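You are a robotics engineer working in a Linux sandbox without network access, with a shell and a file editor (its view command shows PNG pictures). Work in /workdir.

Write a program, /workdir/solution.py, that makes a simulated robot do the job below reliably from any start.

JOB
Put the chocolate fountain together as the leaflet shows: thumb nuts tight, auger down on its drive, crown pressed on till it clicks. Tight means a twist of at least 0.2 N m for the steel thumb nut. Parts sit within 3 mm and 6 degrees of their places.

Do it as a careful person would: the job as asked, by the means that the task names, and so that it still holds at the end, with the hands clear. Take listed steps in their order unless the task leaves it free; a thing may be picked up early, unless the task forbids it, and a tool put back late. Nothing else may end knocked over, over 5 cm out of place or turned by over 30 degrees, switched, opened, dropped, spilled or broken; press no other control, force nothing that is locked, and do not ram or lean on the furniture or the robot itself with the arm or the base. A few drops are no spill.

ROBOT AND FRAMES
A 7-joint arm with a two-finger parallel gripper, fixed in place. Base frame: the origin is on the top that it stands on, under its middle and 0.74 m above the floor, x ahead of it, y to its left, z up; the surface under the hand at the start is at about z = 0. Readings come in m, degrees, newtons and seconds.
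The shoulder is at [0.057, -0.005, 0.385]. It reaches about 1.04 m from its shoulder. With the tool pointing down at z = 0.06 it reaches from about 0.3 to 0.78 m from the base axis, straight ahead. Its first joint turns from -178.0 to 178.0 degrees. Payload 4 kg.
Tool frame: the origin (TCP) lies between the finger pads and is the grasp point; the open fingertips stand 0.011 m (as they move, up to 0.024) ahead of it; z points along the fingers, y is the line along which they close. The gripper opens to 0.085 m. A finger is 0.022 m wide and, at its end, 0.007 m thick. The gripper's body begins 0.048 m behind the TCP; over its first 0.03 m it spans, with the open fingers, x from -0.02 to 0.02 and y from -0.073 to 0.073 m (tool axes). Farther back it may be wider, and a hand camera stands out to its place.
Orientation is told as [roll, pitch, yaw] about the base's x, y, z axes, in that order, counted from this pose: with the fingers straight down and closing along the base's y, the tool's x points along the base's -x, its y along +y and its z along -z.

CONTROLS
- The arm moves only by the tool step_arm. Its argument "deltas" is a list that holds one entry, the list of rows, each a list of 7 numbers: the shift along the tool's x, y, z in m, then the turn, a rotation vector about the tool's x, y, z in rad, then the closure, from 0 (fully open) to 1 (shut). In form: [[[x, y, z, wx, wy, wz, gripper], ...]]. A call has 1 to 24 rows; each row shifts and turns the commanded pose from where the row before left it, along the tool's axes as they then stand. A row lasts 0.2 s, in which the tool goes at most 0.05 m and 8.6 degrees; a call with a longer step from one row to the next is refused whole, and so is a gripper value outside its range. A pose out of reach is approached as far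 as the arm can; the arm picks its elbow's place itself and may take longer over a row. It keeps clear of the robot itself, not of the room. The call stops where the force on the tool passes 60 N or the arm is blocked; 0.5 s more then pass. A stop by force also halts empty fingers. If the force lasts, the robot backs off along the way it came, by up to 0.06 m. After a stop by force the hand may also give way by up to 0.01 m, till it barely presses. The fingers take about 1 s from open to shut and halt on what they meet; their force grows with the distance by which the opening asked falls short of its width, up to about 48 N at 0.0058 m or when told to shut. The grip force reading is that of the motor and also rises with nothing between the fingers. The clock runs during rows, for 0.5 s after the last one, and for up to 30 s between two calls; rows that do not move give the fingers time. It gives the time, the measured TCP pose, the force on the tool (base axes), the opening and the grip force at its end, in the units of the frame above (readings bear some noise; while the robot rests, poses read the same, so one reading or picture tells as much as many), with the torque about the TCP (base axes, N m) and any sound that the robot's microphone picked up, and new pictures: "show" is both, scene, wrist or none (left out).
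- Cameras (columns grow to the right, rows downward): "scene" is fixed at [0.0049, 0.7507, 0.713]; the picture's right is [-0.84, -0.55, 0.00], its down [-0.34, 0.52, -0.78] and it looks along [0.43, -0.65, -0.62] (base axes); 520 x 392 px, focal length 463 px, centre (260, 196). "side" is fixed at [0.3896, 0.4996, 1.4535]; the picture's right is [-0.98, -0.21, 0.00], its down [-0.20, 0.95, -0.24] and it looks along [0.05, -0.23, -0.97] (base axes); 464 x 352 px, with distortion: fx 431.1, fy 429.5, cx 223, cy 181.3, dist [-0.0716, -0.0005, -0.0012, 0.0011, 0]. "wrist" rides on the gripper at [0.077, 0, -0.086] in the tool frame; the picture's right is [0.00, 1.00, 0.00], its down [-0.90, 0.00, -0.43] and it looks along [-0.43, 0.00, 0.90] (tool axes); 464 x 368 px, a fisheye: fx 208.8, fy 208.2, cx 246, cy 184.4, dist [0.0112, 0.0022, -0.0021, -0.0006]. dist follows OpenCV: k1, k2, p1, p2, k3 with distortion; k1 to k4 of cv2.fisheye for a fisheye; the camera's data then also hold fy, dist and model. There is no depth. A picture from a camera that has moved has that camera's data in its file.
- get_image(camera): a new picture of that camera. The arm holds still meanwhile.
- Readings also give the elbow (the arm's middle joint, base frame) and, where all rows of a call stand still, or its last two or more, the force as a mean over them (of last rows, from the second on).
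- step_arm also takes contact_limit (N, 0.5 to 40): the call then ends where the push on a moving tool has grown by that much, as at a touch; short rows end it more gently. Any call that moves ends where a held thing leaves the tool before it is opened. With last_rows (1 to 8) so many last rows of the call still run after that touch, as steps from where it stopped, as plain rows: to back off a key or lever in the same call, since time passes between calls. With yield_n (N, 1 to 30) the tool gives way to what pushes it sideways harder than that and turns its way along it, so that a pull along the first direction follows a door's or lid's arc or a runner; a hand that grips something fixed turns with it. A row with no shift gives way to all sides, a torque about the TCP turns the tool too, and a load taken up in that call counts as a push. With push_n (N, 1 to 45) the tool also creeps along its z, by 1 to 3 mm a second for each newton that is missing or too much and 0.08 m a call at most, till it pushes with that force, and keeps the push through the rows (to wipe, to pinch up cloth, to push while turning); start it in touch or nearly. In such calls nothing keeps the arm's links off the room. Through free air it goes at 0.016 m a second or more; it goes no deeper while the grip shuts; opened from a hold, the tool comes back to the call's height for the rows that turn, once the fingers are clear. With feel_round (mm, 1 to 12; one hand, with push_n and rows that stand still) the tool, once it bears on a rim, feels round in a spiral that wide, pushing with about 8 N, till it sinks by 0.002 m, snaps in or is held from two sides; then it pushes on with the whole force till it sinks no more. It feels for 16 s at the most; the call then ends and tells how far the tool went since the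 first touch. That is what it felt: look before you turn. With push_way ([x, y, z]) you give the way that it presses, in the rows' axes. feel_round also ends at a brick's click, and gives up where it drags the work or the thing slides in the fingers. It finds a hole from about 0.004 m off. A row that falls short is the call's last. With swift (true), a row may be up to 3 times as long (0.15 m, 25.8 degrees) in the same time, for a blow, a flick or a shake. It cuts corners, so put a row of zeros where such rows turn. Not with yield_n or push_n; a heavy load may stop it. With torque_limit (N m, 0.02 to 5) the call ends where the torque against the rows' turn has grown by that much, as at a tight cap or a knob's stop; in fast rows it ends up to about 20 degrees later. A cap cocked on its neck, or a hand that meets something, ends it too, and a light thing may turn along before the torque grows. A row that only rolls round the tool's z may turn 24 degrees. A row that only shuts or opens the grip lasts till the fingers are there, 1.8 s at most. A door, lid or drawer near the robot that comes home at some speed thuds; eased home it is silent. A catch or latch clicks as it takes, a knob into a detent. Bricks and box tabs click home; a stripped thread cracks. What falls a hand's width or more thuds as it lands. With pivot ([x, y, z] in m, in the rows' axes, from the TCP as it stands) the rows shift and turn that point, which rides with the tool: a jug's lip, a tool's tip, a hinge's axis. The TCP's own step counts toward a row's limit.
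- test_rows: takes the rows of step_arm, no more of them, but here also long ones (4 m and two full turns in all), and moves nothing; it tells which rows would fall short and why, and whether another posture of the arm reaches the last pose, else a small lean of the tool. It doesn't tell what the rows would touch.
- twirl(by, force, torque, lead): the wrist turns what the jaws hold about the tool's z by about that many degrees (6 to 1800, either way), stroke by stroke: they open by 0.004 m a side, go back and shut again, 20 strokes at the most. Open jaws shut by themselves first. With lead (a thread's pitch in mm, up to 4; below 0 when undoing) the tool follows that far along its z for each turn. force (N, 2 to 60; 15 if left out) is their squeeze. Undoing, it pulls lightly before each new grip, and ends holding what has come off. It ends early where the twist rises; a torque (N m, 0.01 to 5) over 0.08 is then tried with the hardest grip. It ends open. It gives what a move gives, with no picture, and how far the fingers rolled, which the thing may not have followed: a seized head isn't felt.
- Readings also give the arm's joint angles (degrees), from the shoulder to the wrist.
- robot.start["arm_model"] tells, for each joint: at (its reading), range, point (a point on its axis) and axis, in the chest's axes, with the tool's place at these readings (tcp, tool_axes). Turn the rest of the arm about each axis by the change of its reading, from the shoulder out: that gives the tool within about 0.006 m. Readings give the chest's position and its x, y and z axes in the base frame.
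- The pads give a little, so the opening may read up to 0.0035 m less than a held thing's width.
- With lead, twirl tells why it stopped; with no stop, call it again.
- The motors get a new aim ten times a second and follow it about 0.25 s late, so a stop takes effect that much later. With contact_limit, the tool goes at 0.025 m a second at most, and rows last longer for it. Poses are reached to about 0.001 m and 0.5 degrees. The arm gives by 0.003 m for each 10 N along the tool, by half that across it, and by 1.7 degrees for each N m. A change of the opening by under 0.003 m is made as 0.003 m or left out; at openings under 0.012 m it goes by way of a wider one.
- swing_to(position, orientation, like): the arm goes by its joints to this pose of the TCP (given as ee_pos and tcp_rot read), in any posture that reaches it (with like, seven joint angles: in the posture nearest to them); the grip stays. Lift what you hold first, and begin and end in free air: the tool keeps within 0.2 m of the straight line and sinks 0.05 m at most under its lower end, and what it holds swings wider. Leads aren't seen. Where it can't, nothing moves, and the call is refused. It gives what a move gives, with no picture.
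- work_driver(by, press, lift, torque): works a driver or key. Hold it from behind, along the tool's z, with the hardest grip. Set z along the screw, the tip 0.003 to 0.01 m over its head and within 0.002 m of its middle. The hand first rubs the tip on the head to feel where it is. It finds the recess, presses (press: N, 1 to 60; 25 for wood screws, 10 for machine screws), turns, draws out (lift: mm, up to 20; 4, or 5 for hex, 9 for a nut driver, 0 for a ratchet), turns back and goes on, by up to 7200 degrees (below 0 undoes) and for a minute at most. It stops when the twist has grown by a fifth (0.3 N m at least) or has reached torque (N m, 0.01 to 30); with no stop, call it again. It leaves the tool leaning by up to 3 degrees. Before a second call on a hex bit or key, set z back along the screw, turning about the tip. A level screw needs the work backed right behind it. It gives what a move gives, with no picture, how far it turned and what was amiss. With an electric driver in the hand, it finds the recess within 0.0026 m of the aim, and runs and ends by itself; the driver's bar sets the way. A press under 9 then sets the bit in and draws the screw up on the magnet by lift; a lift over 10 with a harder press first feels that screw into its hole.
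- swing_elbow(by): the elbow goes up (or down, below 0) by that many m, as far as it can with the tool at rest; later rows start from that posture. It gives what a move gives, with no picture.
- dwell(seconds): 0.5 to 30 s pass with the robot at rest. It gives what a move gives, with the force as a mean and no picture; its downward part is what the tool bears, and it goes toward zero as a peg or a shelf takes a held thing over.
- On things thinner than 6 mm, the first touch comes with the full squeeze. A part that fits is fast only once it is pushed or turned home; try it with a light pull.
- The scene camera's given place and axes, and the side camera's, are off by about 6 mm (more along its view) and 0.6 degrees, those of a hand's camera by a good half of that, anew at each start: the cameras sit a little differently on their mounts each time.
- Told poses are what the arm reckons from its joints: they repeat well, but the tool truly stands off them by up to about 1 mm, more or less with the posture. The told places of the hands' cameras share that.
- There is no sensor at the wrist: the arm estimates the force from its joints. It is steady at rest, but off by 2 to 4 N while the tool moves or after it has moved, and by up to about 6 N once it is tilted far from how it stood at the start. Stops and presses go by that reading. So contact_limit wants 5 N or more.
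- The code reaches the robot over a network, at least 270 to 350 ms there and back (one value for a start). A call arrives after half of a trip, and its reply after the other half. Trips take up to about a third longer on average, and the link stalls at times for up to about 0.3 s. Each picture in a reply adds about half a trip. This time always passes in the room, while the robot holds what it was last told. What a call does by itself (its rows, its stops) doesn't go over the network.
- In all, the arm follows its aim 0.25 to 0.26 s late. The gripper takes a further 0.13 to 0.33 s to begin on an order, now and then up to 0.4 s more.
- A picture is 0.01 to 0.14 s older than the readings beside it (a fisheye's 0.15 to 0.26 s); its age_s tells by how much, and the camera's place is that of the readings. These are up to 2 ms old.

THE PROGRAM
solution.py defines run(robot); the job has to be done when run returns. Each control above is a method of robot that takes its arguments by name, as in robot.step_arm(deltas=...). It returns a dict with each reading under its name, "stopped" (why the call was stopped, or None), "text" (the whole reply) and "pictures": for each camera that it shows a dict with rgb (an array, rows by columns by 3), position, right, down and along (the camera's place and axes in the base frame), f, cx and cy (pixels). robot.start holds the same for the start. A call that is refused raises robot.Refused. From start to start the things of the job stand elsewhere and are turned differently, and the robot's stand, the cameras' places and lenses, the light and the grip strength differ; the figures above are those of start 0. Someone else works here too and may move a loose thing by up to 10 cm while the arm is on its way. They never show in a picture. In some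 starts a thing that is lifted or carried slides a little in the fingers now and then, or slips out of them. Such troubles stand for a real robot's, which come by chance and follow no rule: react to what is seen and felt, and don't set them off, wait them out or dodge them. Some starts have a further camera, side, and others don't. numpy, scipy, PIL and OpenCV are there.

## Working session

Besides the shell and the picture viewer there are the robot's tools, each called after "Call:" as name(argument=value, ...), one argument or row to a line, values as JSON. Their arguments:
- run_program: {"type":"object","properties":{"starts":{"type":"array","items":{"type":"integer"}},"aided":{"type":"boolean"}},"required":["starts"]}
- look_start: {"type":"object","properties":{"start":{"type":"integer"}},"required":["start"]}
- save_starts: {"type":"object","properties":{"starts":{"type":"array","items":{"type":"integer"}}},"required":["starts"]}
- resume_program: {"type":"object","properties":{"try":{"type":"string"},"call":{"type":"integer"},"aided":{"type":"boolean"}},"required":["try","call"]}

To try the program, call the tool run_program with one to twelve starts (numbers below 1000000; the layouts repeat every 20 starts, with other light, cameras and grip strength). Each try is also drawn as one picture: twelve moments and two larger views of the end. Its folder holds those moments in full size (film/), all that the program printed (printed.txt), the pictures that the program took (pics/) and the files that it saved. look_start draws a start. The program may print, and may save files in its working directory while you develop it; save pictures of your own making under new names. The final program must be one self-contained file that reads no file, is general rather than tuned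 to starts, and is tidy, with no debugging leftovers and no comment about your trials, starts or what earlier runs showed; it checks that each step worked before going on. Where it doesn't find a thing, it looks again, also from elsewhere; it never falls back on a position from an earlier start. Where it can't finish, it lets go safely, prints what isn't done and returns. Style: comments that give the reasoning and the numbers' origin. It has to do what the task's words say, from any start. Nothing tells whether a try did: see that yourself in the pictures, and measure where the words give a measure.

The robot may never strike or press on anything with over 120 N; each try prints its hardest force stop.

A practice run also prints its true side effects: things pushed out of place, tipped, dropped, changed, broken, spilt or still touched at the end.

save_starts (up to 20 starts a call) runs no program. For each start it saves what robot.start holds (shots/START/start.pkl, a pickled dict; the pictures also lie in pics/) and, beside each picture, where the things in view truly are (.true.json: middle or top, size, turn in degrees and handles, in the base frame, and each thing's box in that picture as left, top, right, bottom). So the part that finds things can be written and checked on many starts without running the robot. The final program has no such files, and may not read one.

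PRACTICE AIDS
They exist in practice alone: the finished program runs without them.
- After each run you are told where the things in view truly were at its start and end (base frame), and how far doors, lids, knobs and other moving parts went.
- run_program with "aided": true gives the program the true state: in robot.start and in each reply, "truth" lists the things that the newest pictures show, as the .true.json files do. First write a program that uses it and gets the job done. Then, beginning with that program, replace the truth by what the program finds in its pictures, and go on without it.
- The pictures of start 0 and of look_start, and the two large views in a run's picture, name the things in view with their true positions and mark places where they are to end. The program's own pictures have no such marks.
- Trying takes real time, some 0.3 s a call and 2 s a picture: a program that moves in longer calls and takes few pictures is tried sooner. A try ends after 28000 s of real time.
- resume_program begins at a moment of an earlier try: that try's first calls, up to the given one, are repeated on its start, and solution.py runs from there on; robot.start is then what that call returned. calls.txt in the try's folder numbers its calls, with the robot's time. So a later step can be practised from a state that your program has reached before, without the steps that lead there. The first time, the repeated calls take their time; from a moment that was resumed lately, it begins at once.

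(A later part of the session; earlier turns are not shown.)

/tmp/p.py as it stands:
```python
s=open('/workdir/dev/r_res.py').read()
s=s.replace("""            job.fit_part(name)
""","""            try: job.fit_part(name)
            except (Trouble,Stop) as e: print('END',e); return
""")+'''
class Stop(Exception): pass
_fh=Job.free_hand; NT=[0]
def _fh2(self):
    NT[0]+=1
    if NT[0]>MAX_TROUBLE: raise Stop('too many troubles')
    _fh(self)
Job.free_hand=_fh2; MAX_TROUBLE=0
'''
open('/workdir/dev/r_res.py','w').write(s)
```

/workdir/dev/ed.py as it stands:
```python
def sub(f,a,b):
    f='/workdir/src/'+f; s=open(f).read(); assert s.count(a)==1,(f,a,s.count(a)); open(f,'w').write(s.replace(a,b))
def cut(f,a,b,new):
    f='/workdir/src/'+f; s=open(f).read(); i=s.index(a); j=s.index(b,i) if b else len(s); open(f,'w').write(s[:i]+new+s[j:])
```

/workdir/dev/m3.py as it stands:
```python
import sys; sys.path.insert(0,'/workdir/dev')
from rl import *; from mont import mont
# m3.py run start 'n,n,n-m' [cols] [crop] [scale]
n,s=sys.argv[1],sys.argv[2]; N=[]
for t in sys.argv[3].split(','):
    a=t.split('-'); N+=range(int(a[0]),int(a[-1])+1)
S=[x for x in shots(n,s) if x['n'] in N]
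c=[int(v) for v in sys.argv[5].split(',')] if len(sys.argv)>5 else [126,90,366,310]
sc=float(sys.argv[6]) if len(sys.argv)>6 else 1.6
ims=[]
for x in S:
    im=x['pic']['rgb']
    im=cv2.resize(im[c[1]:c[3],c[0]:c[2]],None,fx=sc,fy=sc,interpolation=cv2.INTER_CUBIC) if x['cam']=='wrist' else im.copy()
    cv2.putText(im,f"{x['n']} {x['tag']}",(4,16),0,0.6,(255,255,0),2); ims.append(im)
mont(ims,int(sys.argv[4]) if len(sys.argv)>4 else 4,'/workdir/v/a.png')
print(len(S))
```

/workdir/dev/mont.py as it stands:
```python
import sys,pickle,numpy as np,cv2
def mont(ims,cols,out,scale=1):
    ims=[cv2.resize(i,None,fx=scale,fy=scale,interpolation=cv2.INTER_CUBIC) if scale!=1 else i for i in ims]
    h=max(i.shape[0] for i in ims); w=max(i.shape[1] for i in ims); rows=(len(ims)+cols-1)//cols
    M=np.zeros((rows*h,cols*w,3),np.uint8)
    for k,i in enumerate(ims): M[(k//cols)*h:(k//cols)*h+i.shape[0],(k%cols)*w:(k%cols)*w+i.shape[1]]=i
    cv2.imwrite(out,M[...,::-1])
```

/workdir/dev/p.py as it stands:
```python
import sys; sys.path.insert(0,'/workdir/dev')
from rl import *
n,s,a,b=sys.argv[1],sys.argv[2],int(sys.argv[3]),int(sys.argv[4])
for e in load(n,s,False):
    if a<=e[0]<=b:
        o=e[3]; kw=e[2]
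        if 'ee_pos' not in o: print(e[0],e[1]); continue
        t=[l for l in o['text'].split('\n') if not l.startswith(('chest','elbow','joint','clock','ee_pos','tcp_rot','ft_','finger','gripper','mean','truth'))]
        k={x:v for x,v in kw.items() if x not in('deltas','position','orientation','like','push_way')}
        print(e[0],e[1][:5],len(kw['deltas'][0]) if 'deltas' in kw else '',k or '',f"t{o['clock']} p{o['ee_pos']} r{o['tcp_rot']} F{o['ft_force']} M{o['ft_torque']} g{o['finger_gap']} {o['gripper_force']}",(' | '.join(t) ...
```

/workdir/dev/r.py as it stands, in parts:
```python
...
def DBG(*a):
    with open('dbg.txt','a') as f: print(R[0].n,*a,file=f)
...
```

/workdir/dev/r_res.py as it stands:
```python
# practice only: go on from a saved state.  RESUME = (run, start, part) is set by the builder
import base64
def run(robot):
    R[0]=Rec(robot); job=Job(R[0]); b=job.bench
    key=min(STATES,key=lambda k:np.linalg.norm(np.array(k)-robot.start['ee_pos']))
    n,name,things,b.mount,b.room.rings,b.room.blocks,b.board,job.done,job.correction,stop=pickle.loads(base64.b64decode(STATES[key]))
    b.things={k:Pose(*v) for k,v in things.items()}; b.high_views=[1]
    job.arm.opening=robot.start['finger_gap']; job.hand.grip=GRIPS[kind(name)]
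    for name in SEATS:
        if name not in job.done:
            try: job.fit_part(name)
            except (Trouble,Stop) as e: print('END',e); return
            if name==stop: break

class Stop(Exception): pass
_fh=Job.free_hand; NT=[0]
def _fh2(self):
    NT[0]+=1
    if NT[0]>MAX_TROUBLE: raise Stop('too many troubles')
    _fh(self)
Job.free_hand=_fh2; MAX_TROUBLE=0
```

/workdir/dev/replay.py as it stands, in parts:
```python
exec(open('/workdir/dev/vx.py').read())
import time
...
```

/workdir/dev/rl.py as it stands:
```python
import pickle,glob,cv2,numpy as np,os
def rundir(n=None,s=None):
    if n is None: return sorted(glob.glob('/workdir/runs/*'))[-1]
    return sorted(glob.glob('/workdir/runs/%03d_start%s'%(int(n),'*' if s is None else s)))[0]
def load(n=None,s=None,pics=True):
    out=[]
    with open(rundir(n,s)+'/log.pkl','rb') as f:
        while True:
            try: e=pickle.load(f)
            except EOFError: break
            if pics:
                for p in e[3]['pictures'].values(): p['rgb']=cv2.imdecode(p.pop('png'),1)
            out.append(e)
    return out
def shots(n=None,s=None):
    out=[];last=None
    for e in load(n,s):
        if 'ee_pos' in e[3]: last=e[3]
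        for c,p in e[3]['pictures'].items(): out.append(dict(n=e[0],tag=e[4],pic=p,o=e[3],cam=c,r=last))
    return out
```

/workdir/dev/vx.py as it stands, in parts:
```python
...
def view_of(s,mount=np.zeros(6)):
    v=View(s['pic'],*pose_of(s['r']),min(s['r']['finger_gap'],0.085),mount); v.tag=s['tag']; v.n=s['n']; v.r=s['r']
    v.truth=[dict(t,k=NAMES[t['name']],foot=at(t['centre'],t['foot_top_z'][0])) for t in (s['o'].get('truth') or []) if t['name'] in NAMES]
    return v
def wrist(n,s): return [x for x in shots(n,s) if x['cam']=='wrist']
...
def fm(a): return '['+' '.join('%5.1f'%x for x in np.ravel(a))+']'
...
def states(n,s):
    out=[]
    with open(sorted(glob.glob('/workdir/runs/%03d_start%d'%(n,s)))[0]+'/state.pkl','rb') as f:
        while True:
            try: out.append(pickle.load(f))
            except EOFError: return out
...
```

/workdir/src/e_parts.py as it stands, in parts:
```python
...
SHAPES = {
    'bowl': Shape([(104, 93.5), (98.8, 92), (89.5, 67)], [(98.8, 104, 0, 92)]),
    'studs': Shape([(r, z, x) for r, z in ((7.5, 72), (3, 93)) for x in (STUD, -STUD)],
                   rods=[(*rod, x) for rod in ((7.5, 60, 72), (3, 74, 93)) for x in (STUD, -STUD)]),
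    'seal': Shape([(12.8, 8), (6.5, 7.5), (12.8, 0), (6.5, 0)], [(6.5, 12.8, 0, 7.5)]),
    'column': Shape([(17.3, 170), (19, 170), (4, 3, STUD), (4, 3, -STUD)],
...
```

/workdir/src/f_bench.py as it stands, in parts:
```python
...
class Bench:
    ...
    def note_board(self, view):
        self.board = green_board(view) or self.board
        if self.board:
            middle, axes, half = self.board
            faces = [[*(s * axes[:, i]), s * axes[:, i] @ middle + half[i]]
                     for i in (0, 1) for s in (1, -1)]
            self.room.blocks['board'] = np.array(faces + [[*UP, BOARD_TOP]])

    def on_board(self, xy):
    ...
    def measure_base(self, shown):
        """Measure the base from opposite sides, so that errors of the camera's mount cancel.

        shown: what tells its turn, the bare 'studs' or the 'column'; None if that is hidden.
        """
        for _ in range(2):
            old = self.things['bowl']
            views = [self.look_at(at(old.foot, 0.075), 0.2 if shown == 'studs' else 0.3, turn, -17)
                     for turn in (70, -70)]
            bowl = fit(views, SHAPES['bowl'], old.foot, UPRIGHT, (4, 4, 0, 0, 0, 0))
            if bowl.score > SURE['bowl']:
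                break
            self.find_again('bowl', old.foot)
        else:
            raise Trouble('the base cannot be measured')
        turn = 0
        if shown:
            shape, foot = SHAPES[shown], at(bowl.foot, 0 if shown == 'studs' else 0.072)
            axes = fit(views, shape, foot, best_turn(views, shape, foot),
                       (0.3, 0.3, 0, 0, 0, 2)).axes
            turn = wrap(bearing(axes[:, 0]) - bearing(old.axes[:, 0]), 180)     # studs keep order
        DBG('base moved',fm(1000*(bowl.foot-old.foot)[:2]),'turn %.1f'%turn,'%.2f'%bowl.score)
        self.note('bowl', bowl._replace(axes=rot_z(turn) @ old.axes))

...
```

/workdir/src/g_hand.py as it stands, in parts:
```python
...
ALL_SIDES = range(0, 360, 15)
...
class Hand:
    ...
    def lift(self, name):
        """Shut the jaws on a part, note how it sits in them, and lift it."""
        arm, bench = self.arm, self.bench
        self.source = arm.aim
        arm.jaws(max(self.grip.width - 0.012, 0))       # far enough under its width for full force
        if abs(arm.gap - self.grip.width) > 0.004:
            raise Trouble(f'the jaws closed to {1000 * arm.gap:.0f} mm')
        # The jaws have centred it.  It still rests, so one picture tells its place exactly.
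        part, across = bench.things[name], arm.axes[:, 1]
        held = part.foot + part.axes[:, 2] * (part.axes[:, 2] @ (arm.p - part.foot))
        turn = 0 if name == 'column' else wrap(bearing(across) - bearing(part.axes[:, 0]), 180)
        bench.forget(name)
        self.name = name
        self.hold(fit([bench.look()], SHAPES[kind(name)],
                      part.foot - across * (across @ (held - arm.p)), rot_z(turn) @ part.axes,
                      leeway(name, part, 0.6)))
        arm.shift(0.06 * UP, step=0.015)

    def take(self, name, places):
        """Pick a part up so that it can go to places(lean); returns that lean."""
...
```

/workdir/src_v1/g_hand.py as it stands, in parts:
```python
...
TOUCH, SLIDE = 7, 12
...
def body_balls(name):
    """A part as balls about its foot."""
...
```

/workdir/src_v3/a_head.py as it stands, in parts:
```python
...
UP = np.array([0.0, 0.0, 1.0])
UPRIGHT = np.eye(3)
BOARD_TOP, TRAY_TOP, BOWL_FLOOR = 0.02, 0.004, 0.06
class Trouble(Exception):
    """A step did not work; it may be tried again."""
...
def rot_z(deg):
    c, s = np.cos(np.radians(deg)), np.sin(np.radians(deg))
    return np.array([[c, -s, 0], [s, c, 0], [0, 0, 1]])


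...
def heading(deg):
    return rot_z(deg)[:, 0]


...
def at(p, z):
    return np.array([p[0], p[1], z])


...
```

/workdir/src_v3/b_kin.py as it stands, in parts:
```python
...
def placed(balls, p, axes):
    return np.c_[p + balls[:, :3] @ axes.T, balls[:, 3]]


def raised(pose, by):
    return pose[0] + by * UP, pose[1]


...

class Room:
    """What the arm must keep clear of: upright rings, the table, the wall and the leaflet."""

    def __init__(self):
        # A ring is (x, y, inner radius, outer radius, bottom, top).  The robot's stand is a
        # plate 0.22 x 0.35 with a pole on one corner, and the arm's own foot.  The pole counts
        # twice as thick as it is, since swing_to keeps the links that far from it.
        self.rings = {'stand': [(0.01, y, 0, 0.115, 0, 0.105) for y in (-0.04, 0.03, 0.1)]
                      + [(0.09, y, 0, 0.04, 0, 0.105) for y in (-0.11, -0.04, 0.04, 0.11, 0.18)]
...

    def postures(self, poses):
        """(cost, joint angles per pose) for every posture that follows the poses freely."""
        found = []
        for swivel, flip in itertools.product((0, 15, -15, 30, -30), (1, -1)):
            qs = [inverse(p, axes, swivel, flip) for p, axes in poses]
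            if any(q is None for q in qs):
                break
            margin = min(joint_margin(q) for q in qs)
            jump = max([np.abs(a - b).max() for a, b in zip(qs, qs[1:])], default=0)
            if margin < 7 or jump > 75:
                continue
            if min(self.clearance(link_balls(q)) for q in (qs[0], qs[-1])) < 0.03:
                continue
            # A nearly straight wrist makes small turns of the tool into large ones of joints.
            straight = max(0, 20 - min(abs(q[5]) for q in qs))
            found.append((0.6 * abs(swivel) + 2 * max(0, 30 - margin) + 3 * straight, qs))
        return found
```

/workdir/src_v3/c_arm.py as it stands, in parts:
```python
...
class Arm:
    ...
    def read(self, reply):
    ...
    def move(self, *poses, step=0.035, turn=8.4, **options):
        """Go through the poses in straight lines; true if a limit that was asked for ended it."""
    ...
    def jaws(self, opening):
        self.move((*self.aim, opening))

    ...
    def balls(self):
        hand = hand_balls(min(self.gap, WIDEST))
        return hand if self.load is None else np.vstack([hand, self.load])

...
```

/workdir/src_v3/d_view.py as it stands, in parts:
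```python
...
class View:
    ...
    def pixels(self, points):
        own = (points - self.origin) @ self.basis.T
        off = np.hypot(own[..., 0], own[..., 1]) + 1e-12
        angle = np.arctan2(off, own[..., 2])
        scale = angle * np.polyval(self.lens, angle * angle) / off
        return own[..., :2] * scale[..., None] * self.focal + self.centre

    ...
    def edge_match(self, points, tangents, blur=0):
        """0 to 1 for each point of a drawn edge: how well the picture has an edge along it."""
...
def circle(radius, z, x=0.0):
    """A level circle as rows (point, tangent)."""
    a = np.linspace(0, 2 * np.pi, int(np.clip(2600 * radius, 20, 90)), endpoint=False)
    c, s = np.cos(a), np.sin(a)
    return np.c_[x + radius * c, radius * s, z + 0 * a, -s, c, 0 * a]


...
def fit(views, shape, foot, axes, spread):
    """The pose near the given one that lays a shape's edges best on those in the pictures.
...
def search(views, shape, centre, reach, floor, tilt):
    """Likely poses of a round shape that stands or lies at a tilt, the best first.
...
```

```bash
cd /workdir && python3 dev/p.py 29 115 62 112 110; echo; python3 dev/m3.py 29 115 '63-107' 4
```

```text
62 swing   t133.7 p[0.1543, 0.1733, 0.24] r[0.1, -14.8, -137.0] F[1.9, -0.2, -0.4] M[0.01, 0.27, -0.14] g0.0619 0.0 
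63 get_image
64 step_ 1  t135.6 p[0.1527, 0.1733, 0.2194] r[0.1, -14.9, -138.3] F[0.6, -0.7, 0.5] M[0.17, 0.14, 0.12] g0.0619 0.0 
65 step_ 9 {'contact_limit': 10} t138.2 p[0.1527, 0.173, 0.1791] r[0.1, -14.9, -138.3] F[2.6, 1.3, -2.8] M[-0.45, 0.43, 0.11] g0.0619 0.1 
66 get_image
67 step_ 1  t140.6 p[0.1528, 0.1733, 0.1794] r[0.1, -14.8, -138.3] F[2.4, 1.4, -2.8] M[-0.43, 0.36, 0.13] g0.038 39.5 
68 get_image
69 step_ 5  t143.1 p[0.1504, 0.1732, 0.2319] r[0.2, -14.9, -138.3] F[-3.5, 6.1, -28.1] M[-0.29, 0.22, -0.12] g0.038 39.9 
70 step_ 2  t144.5 p[0.1535, 0.1736, 0.3006] r[0.1, -14.5, -138.3] F[-1.1, -0.4, -2.8] M[-0.15, 0.11, -0.03] g0.026 0.0 stopped in row 2: the held thing left the tool; the commanded pose is now the measured one
71 step_ 1  t146.2 p[0.1537, 0.1737, 0.3006] r[0.1, -14.5, -138.3] F[-0.8, -1.4, -2.7] M[0.0, 0.1, -0.1] g0.054 0.0 
72 step_ 4  t147.8 p[0.1595, 0.1783, 0.3597] r[0.1, -14.4, -138.3] F[1.3, 1.3, -2.3] M[-0.32, 0.26, -0.02] g0.054 0.0 
73 swing   t156.4 p[0.1641, 0.1853, 0.259] r[0.1, 10.0, 48.5] F[2.6, 0.3, -2.5] M[-0.01, 0.34, -0.01] g0.054 0.0 
74 get_image
75 swing   t162.7 p[0.1359, 0.4863, 0.4205] r[-23.9, 51.9, -113.5] F[0.3, -1.6, -2.8] M[0.27, 0.12, -0.17] g0.054 0.1 
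76 swing   t168.4 p[0.1456, 0.1871, 0.3189] r[0.2, 10.0, 118.5] F[1.2, 2.6, -1.3] M[-0.56, 0.46, -0.01] g0.054 0.2 
77 step_ 2  t169.8 p[0.1452, 0.1871, 0.2586] r[0.2, 10.0, 118.6] F[1.0, -1.2, 0.0] M[0.18, 0.26, 0.12] g0.054 0.1 
78 get_image
79 step_ 1  t173.8 p[0.1453, 0.1869, 0.259] r[0.2, 10.0, 118.6] F[1.4, -1.2, 0.0] M[0.15, 0.33, 0.14] g0.0619 0.1 
80 swing   t178.7 p[0.1654, 0.4477, 0.2936] r[-37.8, -3.1, 177.9] F[0.6, -0.3, -2.4] M[0.17, 0.23, -0.15] g0.0619 0.1 
81 swing   t183.4 p[0.16, 0.1514, 0.2696] r[0.0, -21.8, -126.2] F[0.8, 1.5, -3.1] M[-0.46, 0.38, 0.03] g0.0619 0.1 
82 step_ 1  t184.6 p[0.1599, 0.1508, 0.2394] r[0.0, -21.9, -126.1] F[-0.2, 1.4, -2.1] M[-0.4, 0.04, 0.35] g0.0619 0.0 
83 get_image
84 step_ 1  t186.4 p[0.1585, 0.1493, 0.2189] r[0.0, -22.0, -126.1] F[-0.6, 0.7, -1.1] M[-0.16, -0.1, 0.11] g0.0619 0.1 
85 step_ 8 {'contact_limit': 10} t188.9 p[0.1589, 0.1498, 0.179] r[0.0, -21.9, -126.2] F[0.2, 0.8, -1.1] M[-0.23, 0.18, 0.1] g0.0619 0.0 
86 get_image
87 step_ 1  t191.4 p[0.1588, 0.1498, 0.1791] r[0.0, -21.8, -126.2] F[0.7, 0.7, 0.1] M[-0.23, 0.26, 0.06] g0.038 39.7 
88 get_image
89 step_ 5  t194.0 p[0.1559, 0.1493, 0.2309] r[0.3, -21.7, -126.3] F[-4.3, 4.4, -29.4] M[-0.29, -0.3, -0.18] g0.038 39.3 
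90 step_ 2  t195.4 p[0.1549, 0.1493, 0.257] r[0.4, -21.6, -126.2] F[-0.4, 0.6, 0.0] M[-0.15, -0.06, 0.07] g0.026 0.0 stops so far: 1, the hardest at 82 N | stopped in row 2: the force on the tool passed its limit at 82 N (the r
91 step_ 1  t197.1 p[0.1549, 0.1497, 0.2561] r[0.4, -21.6, -126.2] F[-0.1, 0.1, -0.3] M[-0.08, 0.02, 0.02] g0.054 0.2 stops so far: 1, the hardest at 82 N
92 step_ 5  t198.9 p[0.1613, 0.1588, 0.3137] r[0.4, -21.5, -126.2] F[-1.1, 0.3, -1.8] M[-0.12, -0.1, -0.08] g0.054 0.0 stops so far: 1, the hardest at 82 N
93 step_ 1  t200.1 p[0.1612, 0.1584, 0.3441] r[0.4, -21.5, -126.2] F[2.5, 1.6, -2.3] M[-0.35, 0.4, -0.18] g0.054 0.2 stops so far: 1, the hardest at 82 N
94 swing   t208.1 p[0.4477, 0.1293, 0.17] r[-0.1, 16.8, 80.7] F[1.4, 1.6, -1.5] M[-0.22, 0.28, -0.04] g0.054 0.0 stops so far: 1, the hardest at 82 N
95 get_image
96 swing   t212.9 p[0.6962, 0.1088, 0.2201] r[6.0, 37.6, -165.5] F[-1.3, -0.5, -1.9] M[-0.01, -0.26, -0.05] g0.054 0.1 stops so far: 1, the hardest at 82 N
97 swing   t217.4 p[0.4644, 0.0428, 0.1705] r[0.0, 17.1, -59.4] F[0.2, 1.4, -3.3] M[0.08, 0.24, 0.06] g0.054 0.0 stops so far: 1, the hardest at 82 N
98 get_image
99 swing   t222.6 p[0.2022, 0.1923, 0.2805] r[-0.1, 22.0, 43.5] F[0.2, -0.2, -1.1] M[0.06, 0.05, -0.02] g0.054 0.1 stops so far: 1, the hardest at 82 N
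100 step_ 1  t223.7 p[0.2016, 0.192, 0.2506] r[-0.1, 22.1, 43.5] F[2.5, 0.7, -1.9] M[-0.24, 0.38, 0.03] g0.054 0.1 stops so far: 1, the hardest at 82 N
101 get_image
102 swing   t229.4 p[0.2844, 0.4327, 0.3119] r[12.9, 37.5, -93.5] F[0.0, -1.0, -2.7] M[0.32, 0.06, -0.12] g0.054 0.1 stops so far: 1, the hardest at 82 N
103 swing   t234.4 p[0.1478, 0.1615, 0.2589] r[0.0, 10.0, 113.6] F[0.8, 0.2, -2.4] M[-0.11, 0.06, 0.02] g0.054 0.1 stops so far: 1, the hardest at 82 N
104 get_image
105 step_ 1  t239.6 p[0.148, 0.1616, 0.2589] r[0.0, 10.0, 113.7] F[0.7, 0.2, -2.3] M[-0.1, 0.05, 0.02] g0.0619 0.2 stops so far: 1, the hardest at 82 N
106 swing   t248.5 p[0.1846, 0.1123, 0.2396] r[0.2, -21.9, -117.6] F[0.3, 1.3, -1.2] M[-0.28, 0.05, 0.07] g0.0619 0.1 stops so far: 1, the hardest at 82 N
107 get_image
108 step_ 1  t250.3 p[0.1857, 0.1122, 0.2196] r[-0.1, -22.3, -118.0] F[2.2, 0.0, -1.8] M[-0.07, 0.29, 0.02] g0.0619 0.2 stops so far: 1, the hardest at 82 N
109 step_ 9 {'contact_limit': 10} t252.9 p[0.1854, 0.1116, 0.1792] r[-0.2, -22.3, -118.0] F[-0.3, 0.6, -1.9] M[-0.22, -0.01, 0.09] g0.0619 0.0 stops so far: 1, the hardest at 82 N
110 get_image
111 step_ 1  t255.5 p[0.1856, 0.1119, 0.1794] r[-0.1, -22.2, -118.0] F[-0.1, 1.0, -1.7] M[-0.26, 0.06, 0.07] g0.038 39.8 stops so far: 1, the hardest at 82 N
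112 get_image

13
```

```bash
cd /workdir && grep -n "base" runs/029_start103/dbg.txt | head; python3 dev/p.py 29 103 40 66 80
```

```text
1:29 base moved [8.8 -4.9] turn -37.0 0.28
6:43 base [0.7 -0.7] 0.31
14:66 base [-0.0 -1.3] 0.25
24:98 base [0.2 0.3] 0.20
25:98 TROUBLE the base is not where it was
26:111 base moved [4.3 4.6] turn -6.3 0.52
31:132 base [0.1 -0.1] 0.46
35:142 base [0.5 -0.1] 0.42
43:154 base [0.2 -0.3] 0.52
60:248 base [0.1 -0.7] 0.50
40 step_ 1  t90.5 p[0.3364, 0.3731, 0.1373] r[0.0, 0.0, 0.0] F[-0.8, 0.7, 1.2] M[-0.08, -0.14, -0.04] g0.0261 37.0 
41 swing   t92.8 p[0.479, 0.1768, 0.1672] r[-0.1, -0.1, -29.8] F[-1.2, -0.7, -1.0] M[0.09, -0.17, 0.02] g0.0261 37.0 
42 step_ 1  t93.9 p[0.4787, 0.1772, 0.1366] r[-0.2, -0.1, -29.8] F[-1.1, 1.7, -0.7] M[-0.26, -0.33, 0.18] g0.0261 37.0 
43 get_image
44 step_ 5 {'contact_limit': 12} t96.5 p[0.4794, 0.1767, 0.1147] r[-0.2, -0.1, -29.8] F[-1.3, 1.4, 0.4] M[-0.12, -0.33, 0.26] g0.0261 36.9 
45 get_image
46 step_ 1 {'contact_limit': 12} t98.2 p[0.4793, 0.1768, 0.1129] r[-0.2, -0.1, -29.8] F[-1.6, 1.6, 0.1] M[-0.17, -0.3, 0.29] g0.0261 36.7 
47 step_ 7 {'contact_limit': 7} t100.2 p[0.4792, 0.1767, 0.1092] r[-0.2, -0.1, -29.8] F[-1.7, 0.8, -0.3] M[-0.1, -0.31, 0.18] g0.0261 36.3 stopped in row 6: the force on the tool changed by as much as was asked; the com
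48 step_ 2  t101.5 p[0.4792, 0.1768, 0.1132] r[-0.1, -0.1, -29.8] F[-1.2, 0.7, -0.8] M[-0.08, -0.23, 0.01] g0.0261 36.8 
49 step_ 1 {'contact_limit': 12} t102.5 p[0.4827, 0.1786, 0.1149] r[-0.1, -0.1, -29.8] F[-0.3, 1.2, -1.4] M[-0.28, -0.09, -0.04] g0.0261 36.6 
50 get_image
51 step_ 1 {'contact_limit': 12} t104.2 p[0.4826, 0.1784, 0.1127] r[-0.1, -0.1, -29.8] F[-0.7, 1.3, -0.8] M[-0.31, -0.17, 0.07] g0.0261 37.1 
52 step_ 7 {'contact_limit': 7} t106.5 p[0.4825, 0.1803, 0.1014] r[0.1, -0.1, -29.7] F[0.6, 3.8, 1.4] M[-0.06, -0.17, 0.1] g0.0261 36.5 
53 step_ 13 {'contact_limit': 7} t109.0 p[0.4833, 0.1804, 0.0919] r[0.0, -0.1, -29.7] F[0.0, 3.0, 1.1] M[-0.07, -0.04, 0.2] g0.0261 37.4 stopped in row 8: the force on the tool changed by as much as was asked; the com
54 step_ 1  t110.5 p[0.4822, 0.1786, 0.0914] r[0.0, -0.1, -29.7] F[-0.1, 0.7, 0.5] M[-0.09, 0.01, 0.09] g0.0417 0.1 
55 step_ 6  t112.5 p[0.4824, 0.1785, 0.1524] r[0.1, -0.1, -29.7] F[-0.3, 0.5, -1.6] M[0.07, -0.26, -0.17] g0.0417 0.1 
56 step_ 1  t114.0 p[0.4824, 0.1784, 0.1521] r[0.0, -0.1, -30.2] F[-0.4, 0.7, -2.0] M[0.01, -0.25, -0.11] g0.0156 0.1 
57 swing   t115.5 p[0.4786, 0.1774, 0.1416] r[0.0, -0.1, -30.2] F[-1.0, 0.2, -1.8] M[0.16, -0.25, 0.08] g0.0156 0.1 
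58 step_ 6 {'contact_limit': 12} t117.5 p[0.4787, 0.177, 0.1137] r[0.0, -0.1, -30.2] F[-2.2, 2.7, -1.0] M[-0.34, -0.3, 0.22] g0.0156 0.2 
59 step_ 14 {'contact_limit': 7} t120.3 p[0.4792, 0.1785, 0.1009] r[0.4, -0.2, -30.1] F[-0.8, 4.3, 0.0] M[-0.13, -0.36, 0.06] g0.0159 0.9 stopped in row 10: the force on the tool changed by as much as was asked; the co
60 step_ 8 {'push_n': 14} t122.8 p[0.4798, 0.1792, 0.0937] r[0.5, -0.3, -29.9] F[-2.2, 4.1, 12.3] M[-0.13, -0.11, 0.17] g0.0159 1.4 
61 step_ 8 {'push_n': 20} t125.3 p[0.4797, 0.179, 0.0918] r[0.6, -0.3, -29.9] F[-3.9, 2.9, 19.7] M[0.02, -0.14, 0.17] g0.0159 1.8 
62 step_ 6  t127.3 p[0.4791, 0.1775, 0.1465] r[0.3, 0.1, -29.9] F[-0.4, 0.9, -0.8] M[-0.07, -0.15, -0.04] g0.0156 0.0 
63 step_ 1  t129.0 p[0.4791, 0.1773, 0.1464] r[0.0, -0.1, -30.0] F[-0.5, 0.6, -0.2] M[-0.03, -0.1, 0.06] g0.0495 0.1 
64 get_image
65 swing   t131.1 p[0.5038, 0.221, 0.1767] r[0.4, 0.2, -30.0] F[-3.0, -0.1, 0.2] M[-0.01, -0.65, -0.11] g0.0495 0.0 
66 get_image
```

View /workdir/v/a.png

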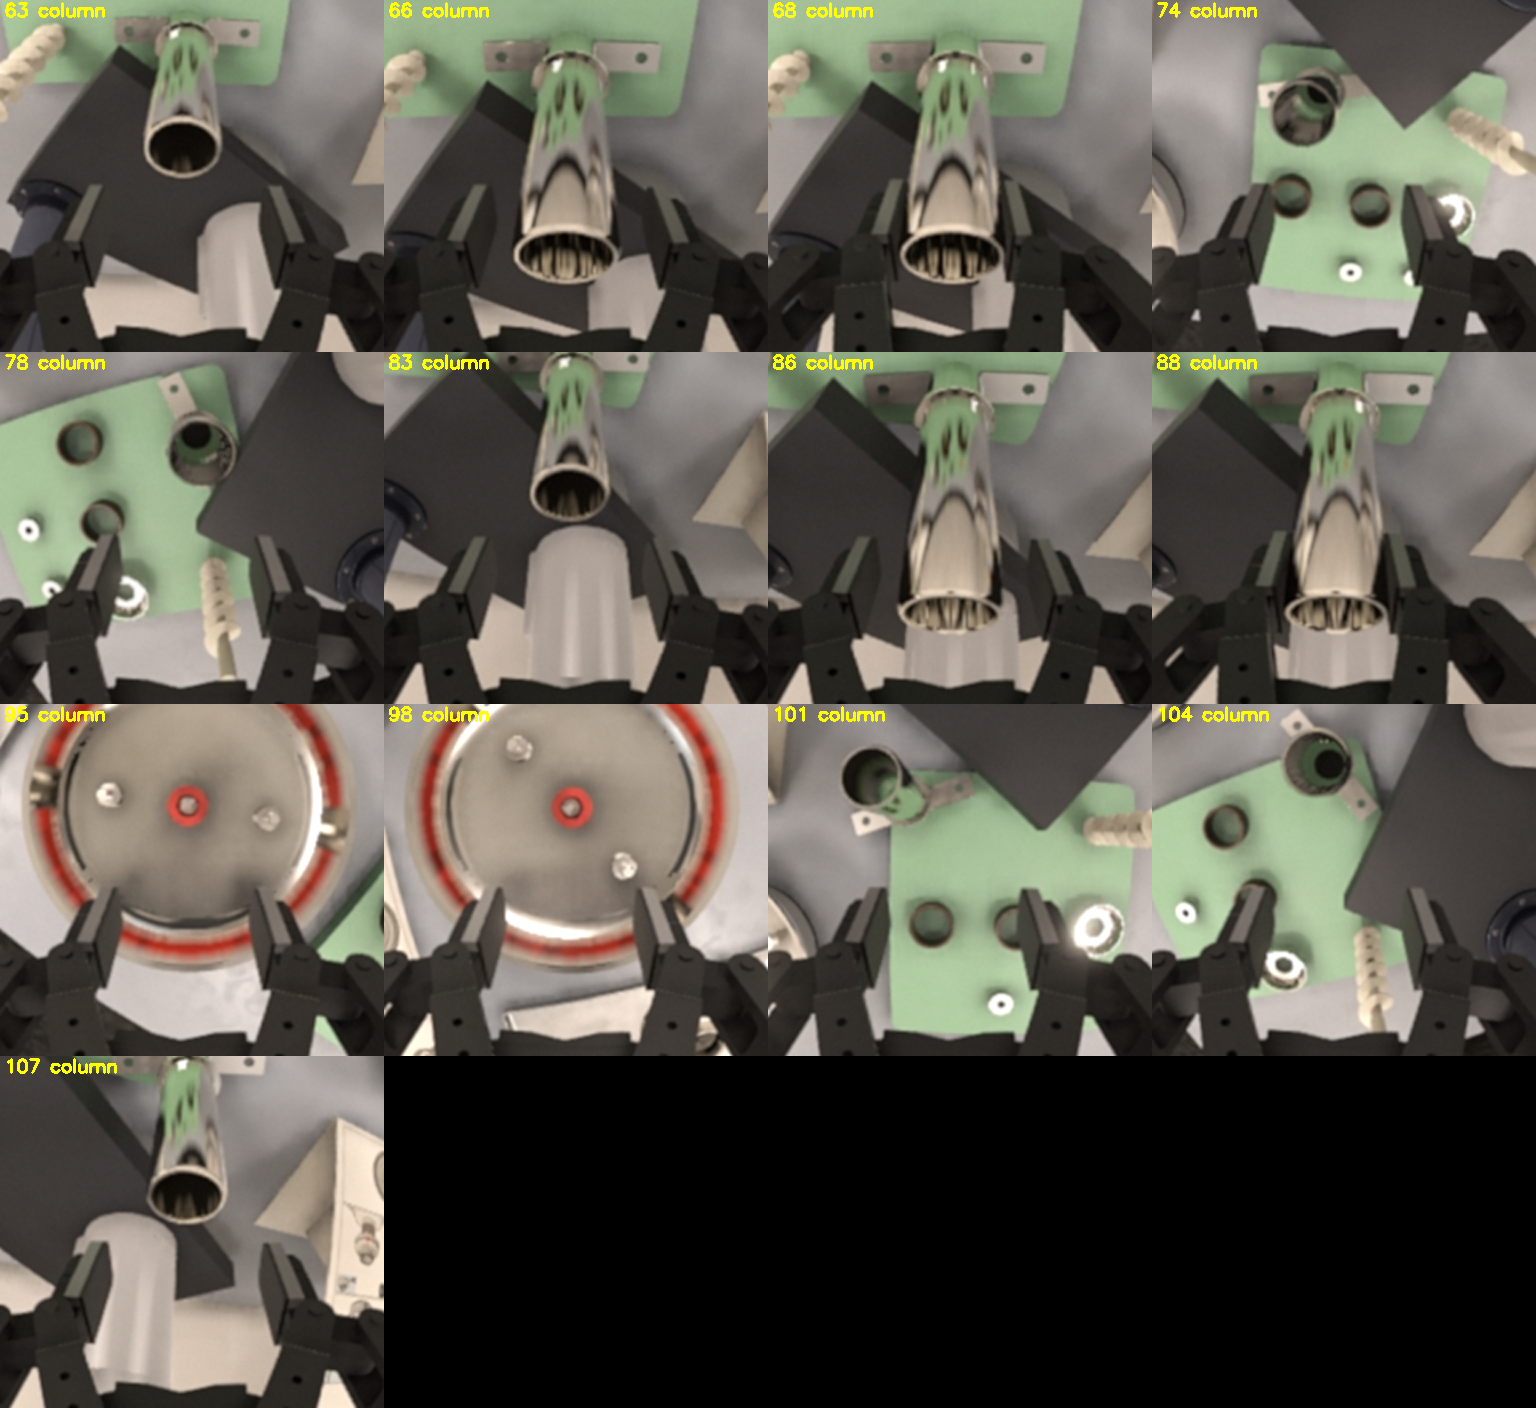

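Call:
look_start(
  start=15,
)

```text
clock: 0.0
ee_pos: [0.4659, 0.2798, 0.3742]
tcp_rot: [0.0, -0.3, 0.3]
ft_force: [0.0, 0.0, 0.0]
ft_torque: [0.0, 0.0, 0.0]
finger_gap: 0.0852
gripper_force: 0.0
joint angles: [26.1, 27.3, -13.7, 77.5, 6.6, 75.7, 140.4]
elbow: [0.235, 0.079, 0.759]
chest position: [0.0001, 0.0001, 0.3847]
chest axes: [[1.0, 0.0, 0.0], [0.0, 1.0, 0.0], [0.0, 0.0, 1.0]]
pictures: runs/030_start15/pics/000_scene.png, runs/030_start15/pics/000_wrist.png, runs/030_start15/pics/000_side.png
```

```bash
cd /workdir && cat > /tmp/t3.py <<'E'
exec(open('/workdir/dev/vx.py').read())
st=states(29,115); mount=st[1][3]
W={x['n']:view_of(x,mount) for x in wrist(29,115)}
ims=[]
def box(x0,x1,y0,y1,z0,z1):
    L=[]
    for z in (z0,z1):
        c=[(x0,y0,z),(x1,y0,z),(x1,y1,z),(x0,y1,z)]
        for a,b in zip(c,c[1:]+c[:1]): L.append(np.linspace(a,b,50))
    return np.vstack(L)
for n in (63,66,74,78,86,101,104,107):
    v=W[n]; im=cv2.resize(np.clip(v.rgb*1.8,0,255).astype(np.uint8),None,fx=1.5,fy=1.5,interpolation=cv2.INTER_CUBIC)
    for u in v.pixels(box(-0.105,0.115,-0.13,0.22,0.075,0.105)): cv2.circle(im,(int(u[0]*1.5),int(u[1]*1.5)),1,(255,255,0),-1)
    cv2.putText(im,str(n),(3,14),0,0.5,(255,0,0),1); ims.append(im)
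cv2.imwrite('v/a.png',np.vstack([np.hstack(ims[i:i+2]) for i in (0,2,4)])[...,::-1])
E
python3 /tmp/t3.py
```

```text
(no output)
```

View /workdir/v/a.png

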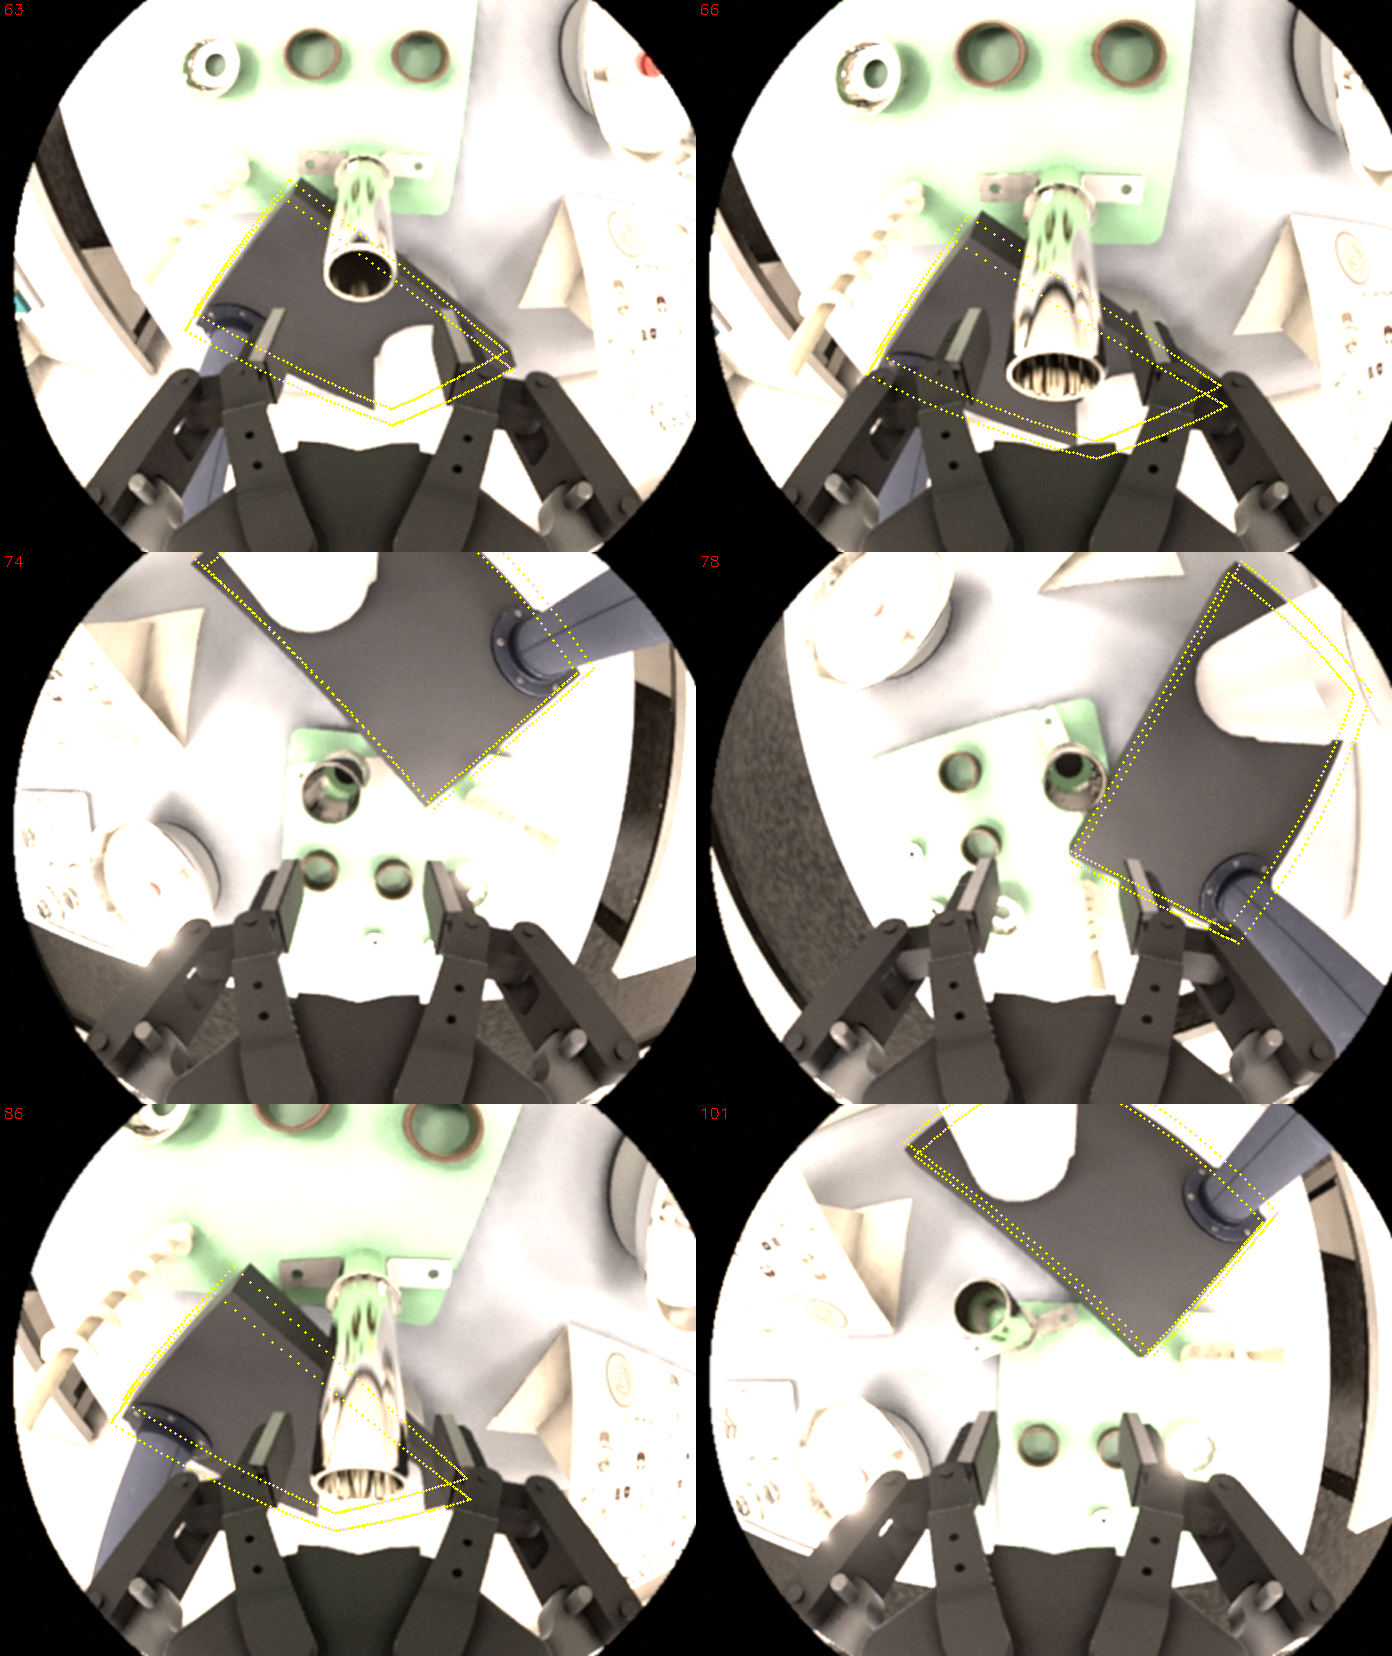

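```bash
cd /workdir && cat > /tmp/t4.py <<'E'
exec(open('/workdir/dev/vx.py').read())
from scipy.optimize import differential_evolution
def edges(x0,x1,y0,y1,z0,z1,eye):
    L=[]
    c=[(x0,y0),(x1,y0),(x1,y1),(x0,y1)]
    nrm=[(0,-1),(1,0),(0,1),(-1,0)]
    for a,b,n in zip(c,c[1:]+c[:1],nrm):
        t=np.r_[np.subtract(b,a),0]; t/=np.linalg.norm(t)
        zs=[z1]+([z0] if (eye[:2]-a)@n>0 else [])
        for z in zs: L.append(np.c_[np.linspace((*a,z),(*b,z),40),np.tile(t,(40,1))])
    return np.vstack(L)
for run,s,ns in ((29,115,(63,66,74,78,83,86,101,104,107)),(29,103,None),(29,114,None),(29,109,None)):
    st=states(run,s); mount=st[1][3]
    V=[view_of(x,mount) for x in wrist(run,s) if (x['n'] in ns if ns else x['tag'] in('column','auger') )]
    V=[v for v in V if v.origin[0]<0.33][:9]
    def sc(p,blur):
        tot=0
        for v in V:
            E=edges(*p,v.origin); tot+=v.edge_match(E[None,:,:3],E[None,:,3:],blur).sum()
        return -tot
    r=differential_evolution(lambda p:sc(p,0.6),[(-0.12,-0.08),(0.10,0.13),(-0.15,-0.11),(0.2,0.235),(0.05,0.08),(0.08,0.11)],seed=1,maxiter=60,popsize=15,tol=1e-4)
    print(s,len(V),fm(1000*r.x),r.fun,flush=True)
    if s==115:
        ims=[]
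        for v in V[:6]:
            im=cv2.resize(np.clip(v.rgb*1.5,0,255).astype(np.uint8),None,fx=1.3,fy=1.3,interpolation=cv2.INTER_CUBIC)
            for u in v.pixels(edges(*r.x,v.origin)[:,:3]): cv2.circle(im,(int(u[0]*1.3),int(u[1]*1.3)),1,(255,255,0),-1)
            ims.append(im)
        cv2.imwrite('v/a.png',np.vstack([np.hstack(ims[i:i+2]) for i in (0,2,4)])[...,::-1])
E
python3 /tmp/t4.py
```

```text
115 9 [-87.7 121.3 -129.1 215.2  69.0 101.8] -657.5717210819461
103 9 [-95.4 120.7 -110.0 216.6  68.6  96.6] -366.17403578484385
114 6 [-89.0 120.6 -110.0 215.6  68.7 102.4] -246.79860148113175
109 4 [-89.0 120.5 -130.6 216.6  68.2 101.8] -80.80052802342078
```

```bash
cd /workdir && cat > /tmp/e3.py <<'E'
exec(open('/workdir/dev/ed.py').read())
cut('b_kin.py','class Room:','    def postures(','''def block(middle, axes, half, top):
    """An upright block on a rectangle as its faces: rows (outward normal, offset)."""
    return np.array([[*(s * axes[:, i]), s * axes[:, i] @ middle + half[i]]
                     for i in (0, 1) for s in (1, -1)] + [[*UP, top]])


def outside(faces, balls):
    """How far balls stay outside a block."""
    return ((balls[:, :3] @ faces[:, :3].T - faces[:, 3]).max(axis=1) - balls[:, 3]).min()


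# The plate that carries the arm.  It is only 0.033 thick, so low things may reach under it.
PLATE = block(np.array([0.016, 0.043, 0]), UPRIGHT, (0.105, 0.173), 0.102)


class Room:
    """What the arm must keep clear of: the table, blocks and upright rings."""

    def __init__(self):
        # A ring is (x, y, inner radius, outer radius, bottom, top).  On the plate stand a pole
        # and the arm's own foot.  The pole counts twice as thick as it is, since swing_to keeps
        # the links that far from it.
        self.rings = {'robot': [(-0.06, 0.17, 0, 0.068, 0, 2.0), (0.06, 0, 0, 0.06, 0, 0.44)]}
        self.blocks = {'plate': PLATE, 'table': np.array([[*UP, 0]])}

    def clearance(self, balls, skip=()):
        p, radius = balls[:, :3], balls[:, 3]
        rings = np.array([r for name, own in self.rings.items() if name not in skip for r in own])
        rho = np.hypot(p[:, :1] - rings[:, 0], p[:, 1:2] - rings[:, 1])
        level = np.maximum(np.maximum(rings[:, 2] - rho, rho - rings[:, 3]), 0)
        upright = np.maximum(np.maximum(rings[:, 4] - p[:, 2:], p[:, 2:] - rings[:, 5]), 0)
        return min((np.hypot(level, upright).min(axis=1) - radius).min(),
                   *(outside(faces, balls) for name, faces in self.blocks.items()
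                     if name not in skip), np.inf)

''')
sub('f_bench.py','''            middle, axes, half = self.board
            faces = [[*(s * axes[:, i]), s * axes[:, i] @ middle + half[i]]
                     for i in (0, 1) for s in (1, -1)]
            self.room.blocks['board'] = np.array(faces + [[*UP, BOARD_TOP]])
''','''            self.room.blocks['board'] = block(*self.board, BOARD_TOP)
''')
sub('f_bench.py','''            bowl = fit(views, SHAPES['bowl'], old.foot, UPRIGHT, (4, 4, 0, 0, 0, 0))
''','''            guesses = [old] + search(views, SHAPES['bowl'], old.foot, 0.03, lambda xy: 0, 0)[:4]
            bowl = max((fit(views, SHAPES['bowl'], guess.foot, UPRIGHT, (2, 2, 0, 0, 0, 0))
                        for guess in guesses), key=lambda pose: pose.score)
''')
sub('g_hand.py','''        self.source = arm.aim
        arm.jaws(max''','''        self.source = arm.aim
        arm.jaws(max''')
sub('g_hand.py','''        arm.shift(0.06 * UP, step=0.015)

''','''        if outside(PLATE, placed(arm.load, *arm.aim)) < 0.004:
            self.draw_out()
        if arm.move(raised(self.source, 0.06), step=0.005, contact_limit=20):
            raise Trouble('it is caught on something')

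    def draw_out(self):
        """Move the held part sideways, just above the ground, till it is clear of the plate."""
        (p, axes), balls = self.source, self.arm.balls()

        def merit(shift):
            gaps = [self.room.clearance(placed(balls, p + share * shift, axes), skip)
                    for share, skip in ((0.5, ('board', 'table', 'plate')), (1, ('board', 'table')))]
            return min(*gaps, 0.008) - 0.02 * np.linalg.norm(shift)

        shift = max((far * heading(side) for far in np.arange(0.01, 0.08, 0.01)
                     for side in ALL_SIDES), key=merit)
        self.arm.move(raised(self.source, 0.006), step=0.003)
        if self.arm.shift(shift, step=0.005, contact_limit=SLIDE):
            raise Trouble('it is caught on something')
        self.source = (p + shift, axes)

''')
E
python3 /tmp/e3.py && grep -n "'table'\|'stand'" src/*.py && cat > /tmp/t5.py <<'E'
exec(open('/workdir/dev/vx.py').read())
import time
for run,s in ((29,103),(29,115),(29,101),(29,109)):
    st=states(run,s); n0,_,things,mount=st[0][:4]
    V=[view_of(x,mount) for x in wrist(run,s) if x['n']<=n0][-2:]
    foot=things['bowl'][0]+[-0.012,0.008,0]; t=time.time()
    G=search(V,SHAPES['bowl'],foot,0.03,lambda xy:0,0)[:4]
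    print(s,fm(1000*things['bowl'][0]),[(fm(1000*p.foot[:2]),round(p.score,2)) for p in [fit(V,SHAPES['bowl'],g.foot,UPRIGHT,(2,2,0,0,0,0)) for g in G]],'%.1fs'%(time.time()-t))
# plate overlap in all layouts
for d in sorted(glob.glob('/workdir/shots/*'),key=lambda d:int(os.path.basename(d)))[:20]:
    T={}
    for f in glob.glob(d+'/pics/*.true.json'):
        j=json.load(open(f)); 
        for t in (j if isinstance(j,list) else j.get('things',[])): T[t['name']]=t
    o=[]
    for nm,k in (('fountain column','column'),('fountain auger','auger')):
        if nm in T:
            t=T[nm]; yaw=t.get('turn_deg',t.get('turn',t.get('yaw',0)))
            o.append('%s %.0f'%(k,1000*outside(PLATE,placed(body_balls(k),at(t['centre'],0.02),rot_z(yaw)))))
    print(os.path.basename(d),*o)
print(t)
E
python3 /tmp/t5.py
```

```text
src/b_kin.py:163:        self.blocks = {'plate': PLATE, 'table': np.array([[*UP, 0]])}
src/g_hand.py:50:        ground = 'board' if self.bench.on_board(pose[0] + 0.018 * pose[1][:, 2]) else 'table'
src/g_hand.py:167:                    for share, skip in ((0.5, ('board', 'table', 'plate')), (1, ('board', 'table')))]
103 [478.7 177.0   0.0] [('[483.2 181.4]', 0.54), ('[496.1 194.3]', 0.22), ('[461.5 198.0]', 0.2), ('[491.7 153.4]', 0.18)] 1.0s
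115 [440.4  82.9   0.0] [('[440.3  82.9]', 0.6), ('[437.7  70.1]', 0.33), ('[448.8  71.2]', 0.32)] 0.8s
101 [460.2 148.4   0.0] [('[460.2 148.4]', 0.54), ('[472.9 133.9]', 0.27), ('[473.0 142.1]', 0.29), ('[449.8 176.8]', 0.18)] 1.0s
109 [443.6 -142.1   0.0] [('[443.6 -142.1]', 0.55), ('[449.4 -154.1]', 0.25), ('[458.3 -144.0]', 0.23), ('[439.4 -113.7]', 0.19)] 0.9s
0 column 17 auger 74
1 column 108 auger 78
2 column 2 auger 118
3 column 35 auger 136
4 column 50 auger 55
5 column 43 auger 68
6 column 17 auger 89
7 column 75 auger 67
8 column 16 auger 114
9 column 89 auger 85
10 column 85 auger 98
11 column 15 auger 18
12 column 36 auger 43
13 column 4 auger 47
14 column 38 auger 60
15 column -11 auger 38
16 column 34 auger 63
17 column 3 auger 50
18 column 31 auger 93
19 column 64 auger 79
{'name': 'fountain auger', 'centre': [0.214, 0.187, 0.104], 'size': [0.029, 0.029, 0.2], 'yaw': 87.0, 'tilt': 0, 'foot_top_z': [0.004, 0.204], 'box': [401, 207, 434, 250]}
```

```bash
cd /workdir && cat > /tmp/e4.py <<'E'
exec(open('/workdir/dev/ed.py').read())
cut('b_kin.py','        return min((np.hypot(level, upright)','\n    def postures(','''        gaps = [outside(faces, balls) for name, faces in self.blocks.items() if name not in skip]
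        return min(gaps + [(np.hypot(level, upright).min(axis=1) - radius).min()])
''')
sub('g_hand.py',"*arm.aim)) < 0.004:","*arm.aim)) < 0.005:")
sub('g_hand.py','''        self.source = (p + shift, axes)
''','''        self.source = (p + shift, axes)
        DBG('drawn out',fm(1000*shift),'%.4f'%merit(shift))
''')
E
python3 /tmp/e4.py && ./build.sh dev/hook.py dev/r.py && echo built
```

```text
built
```

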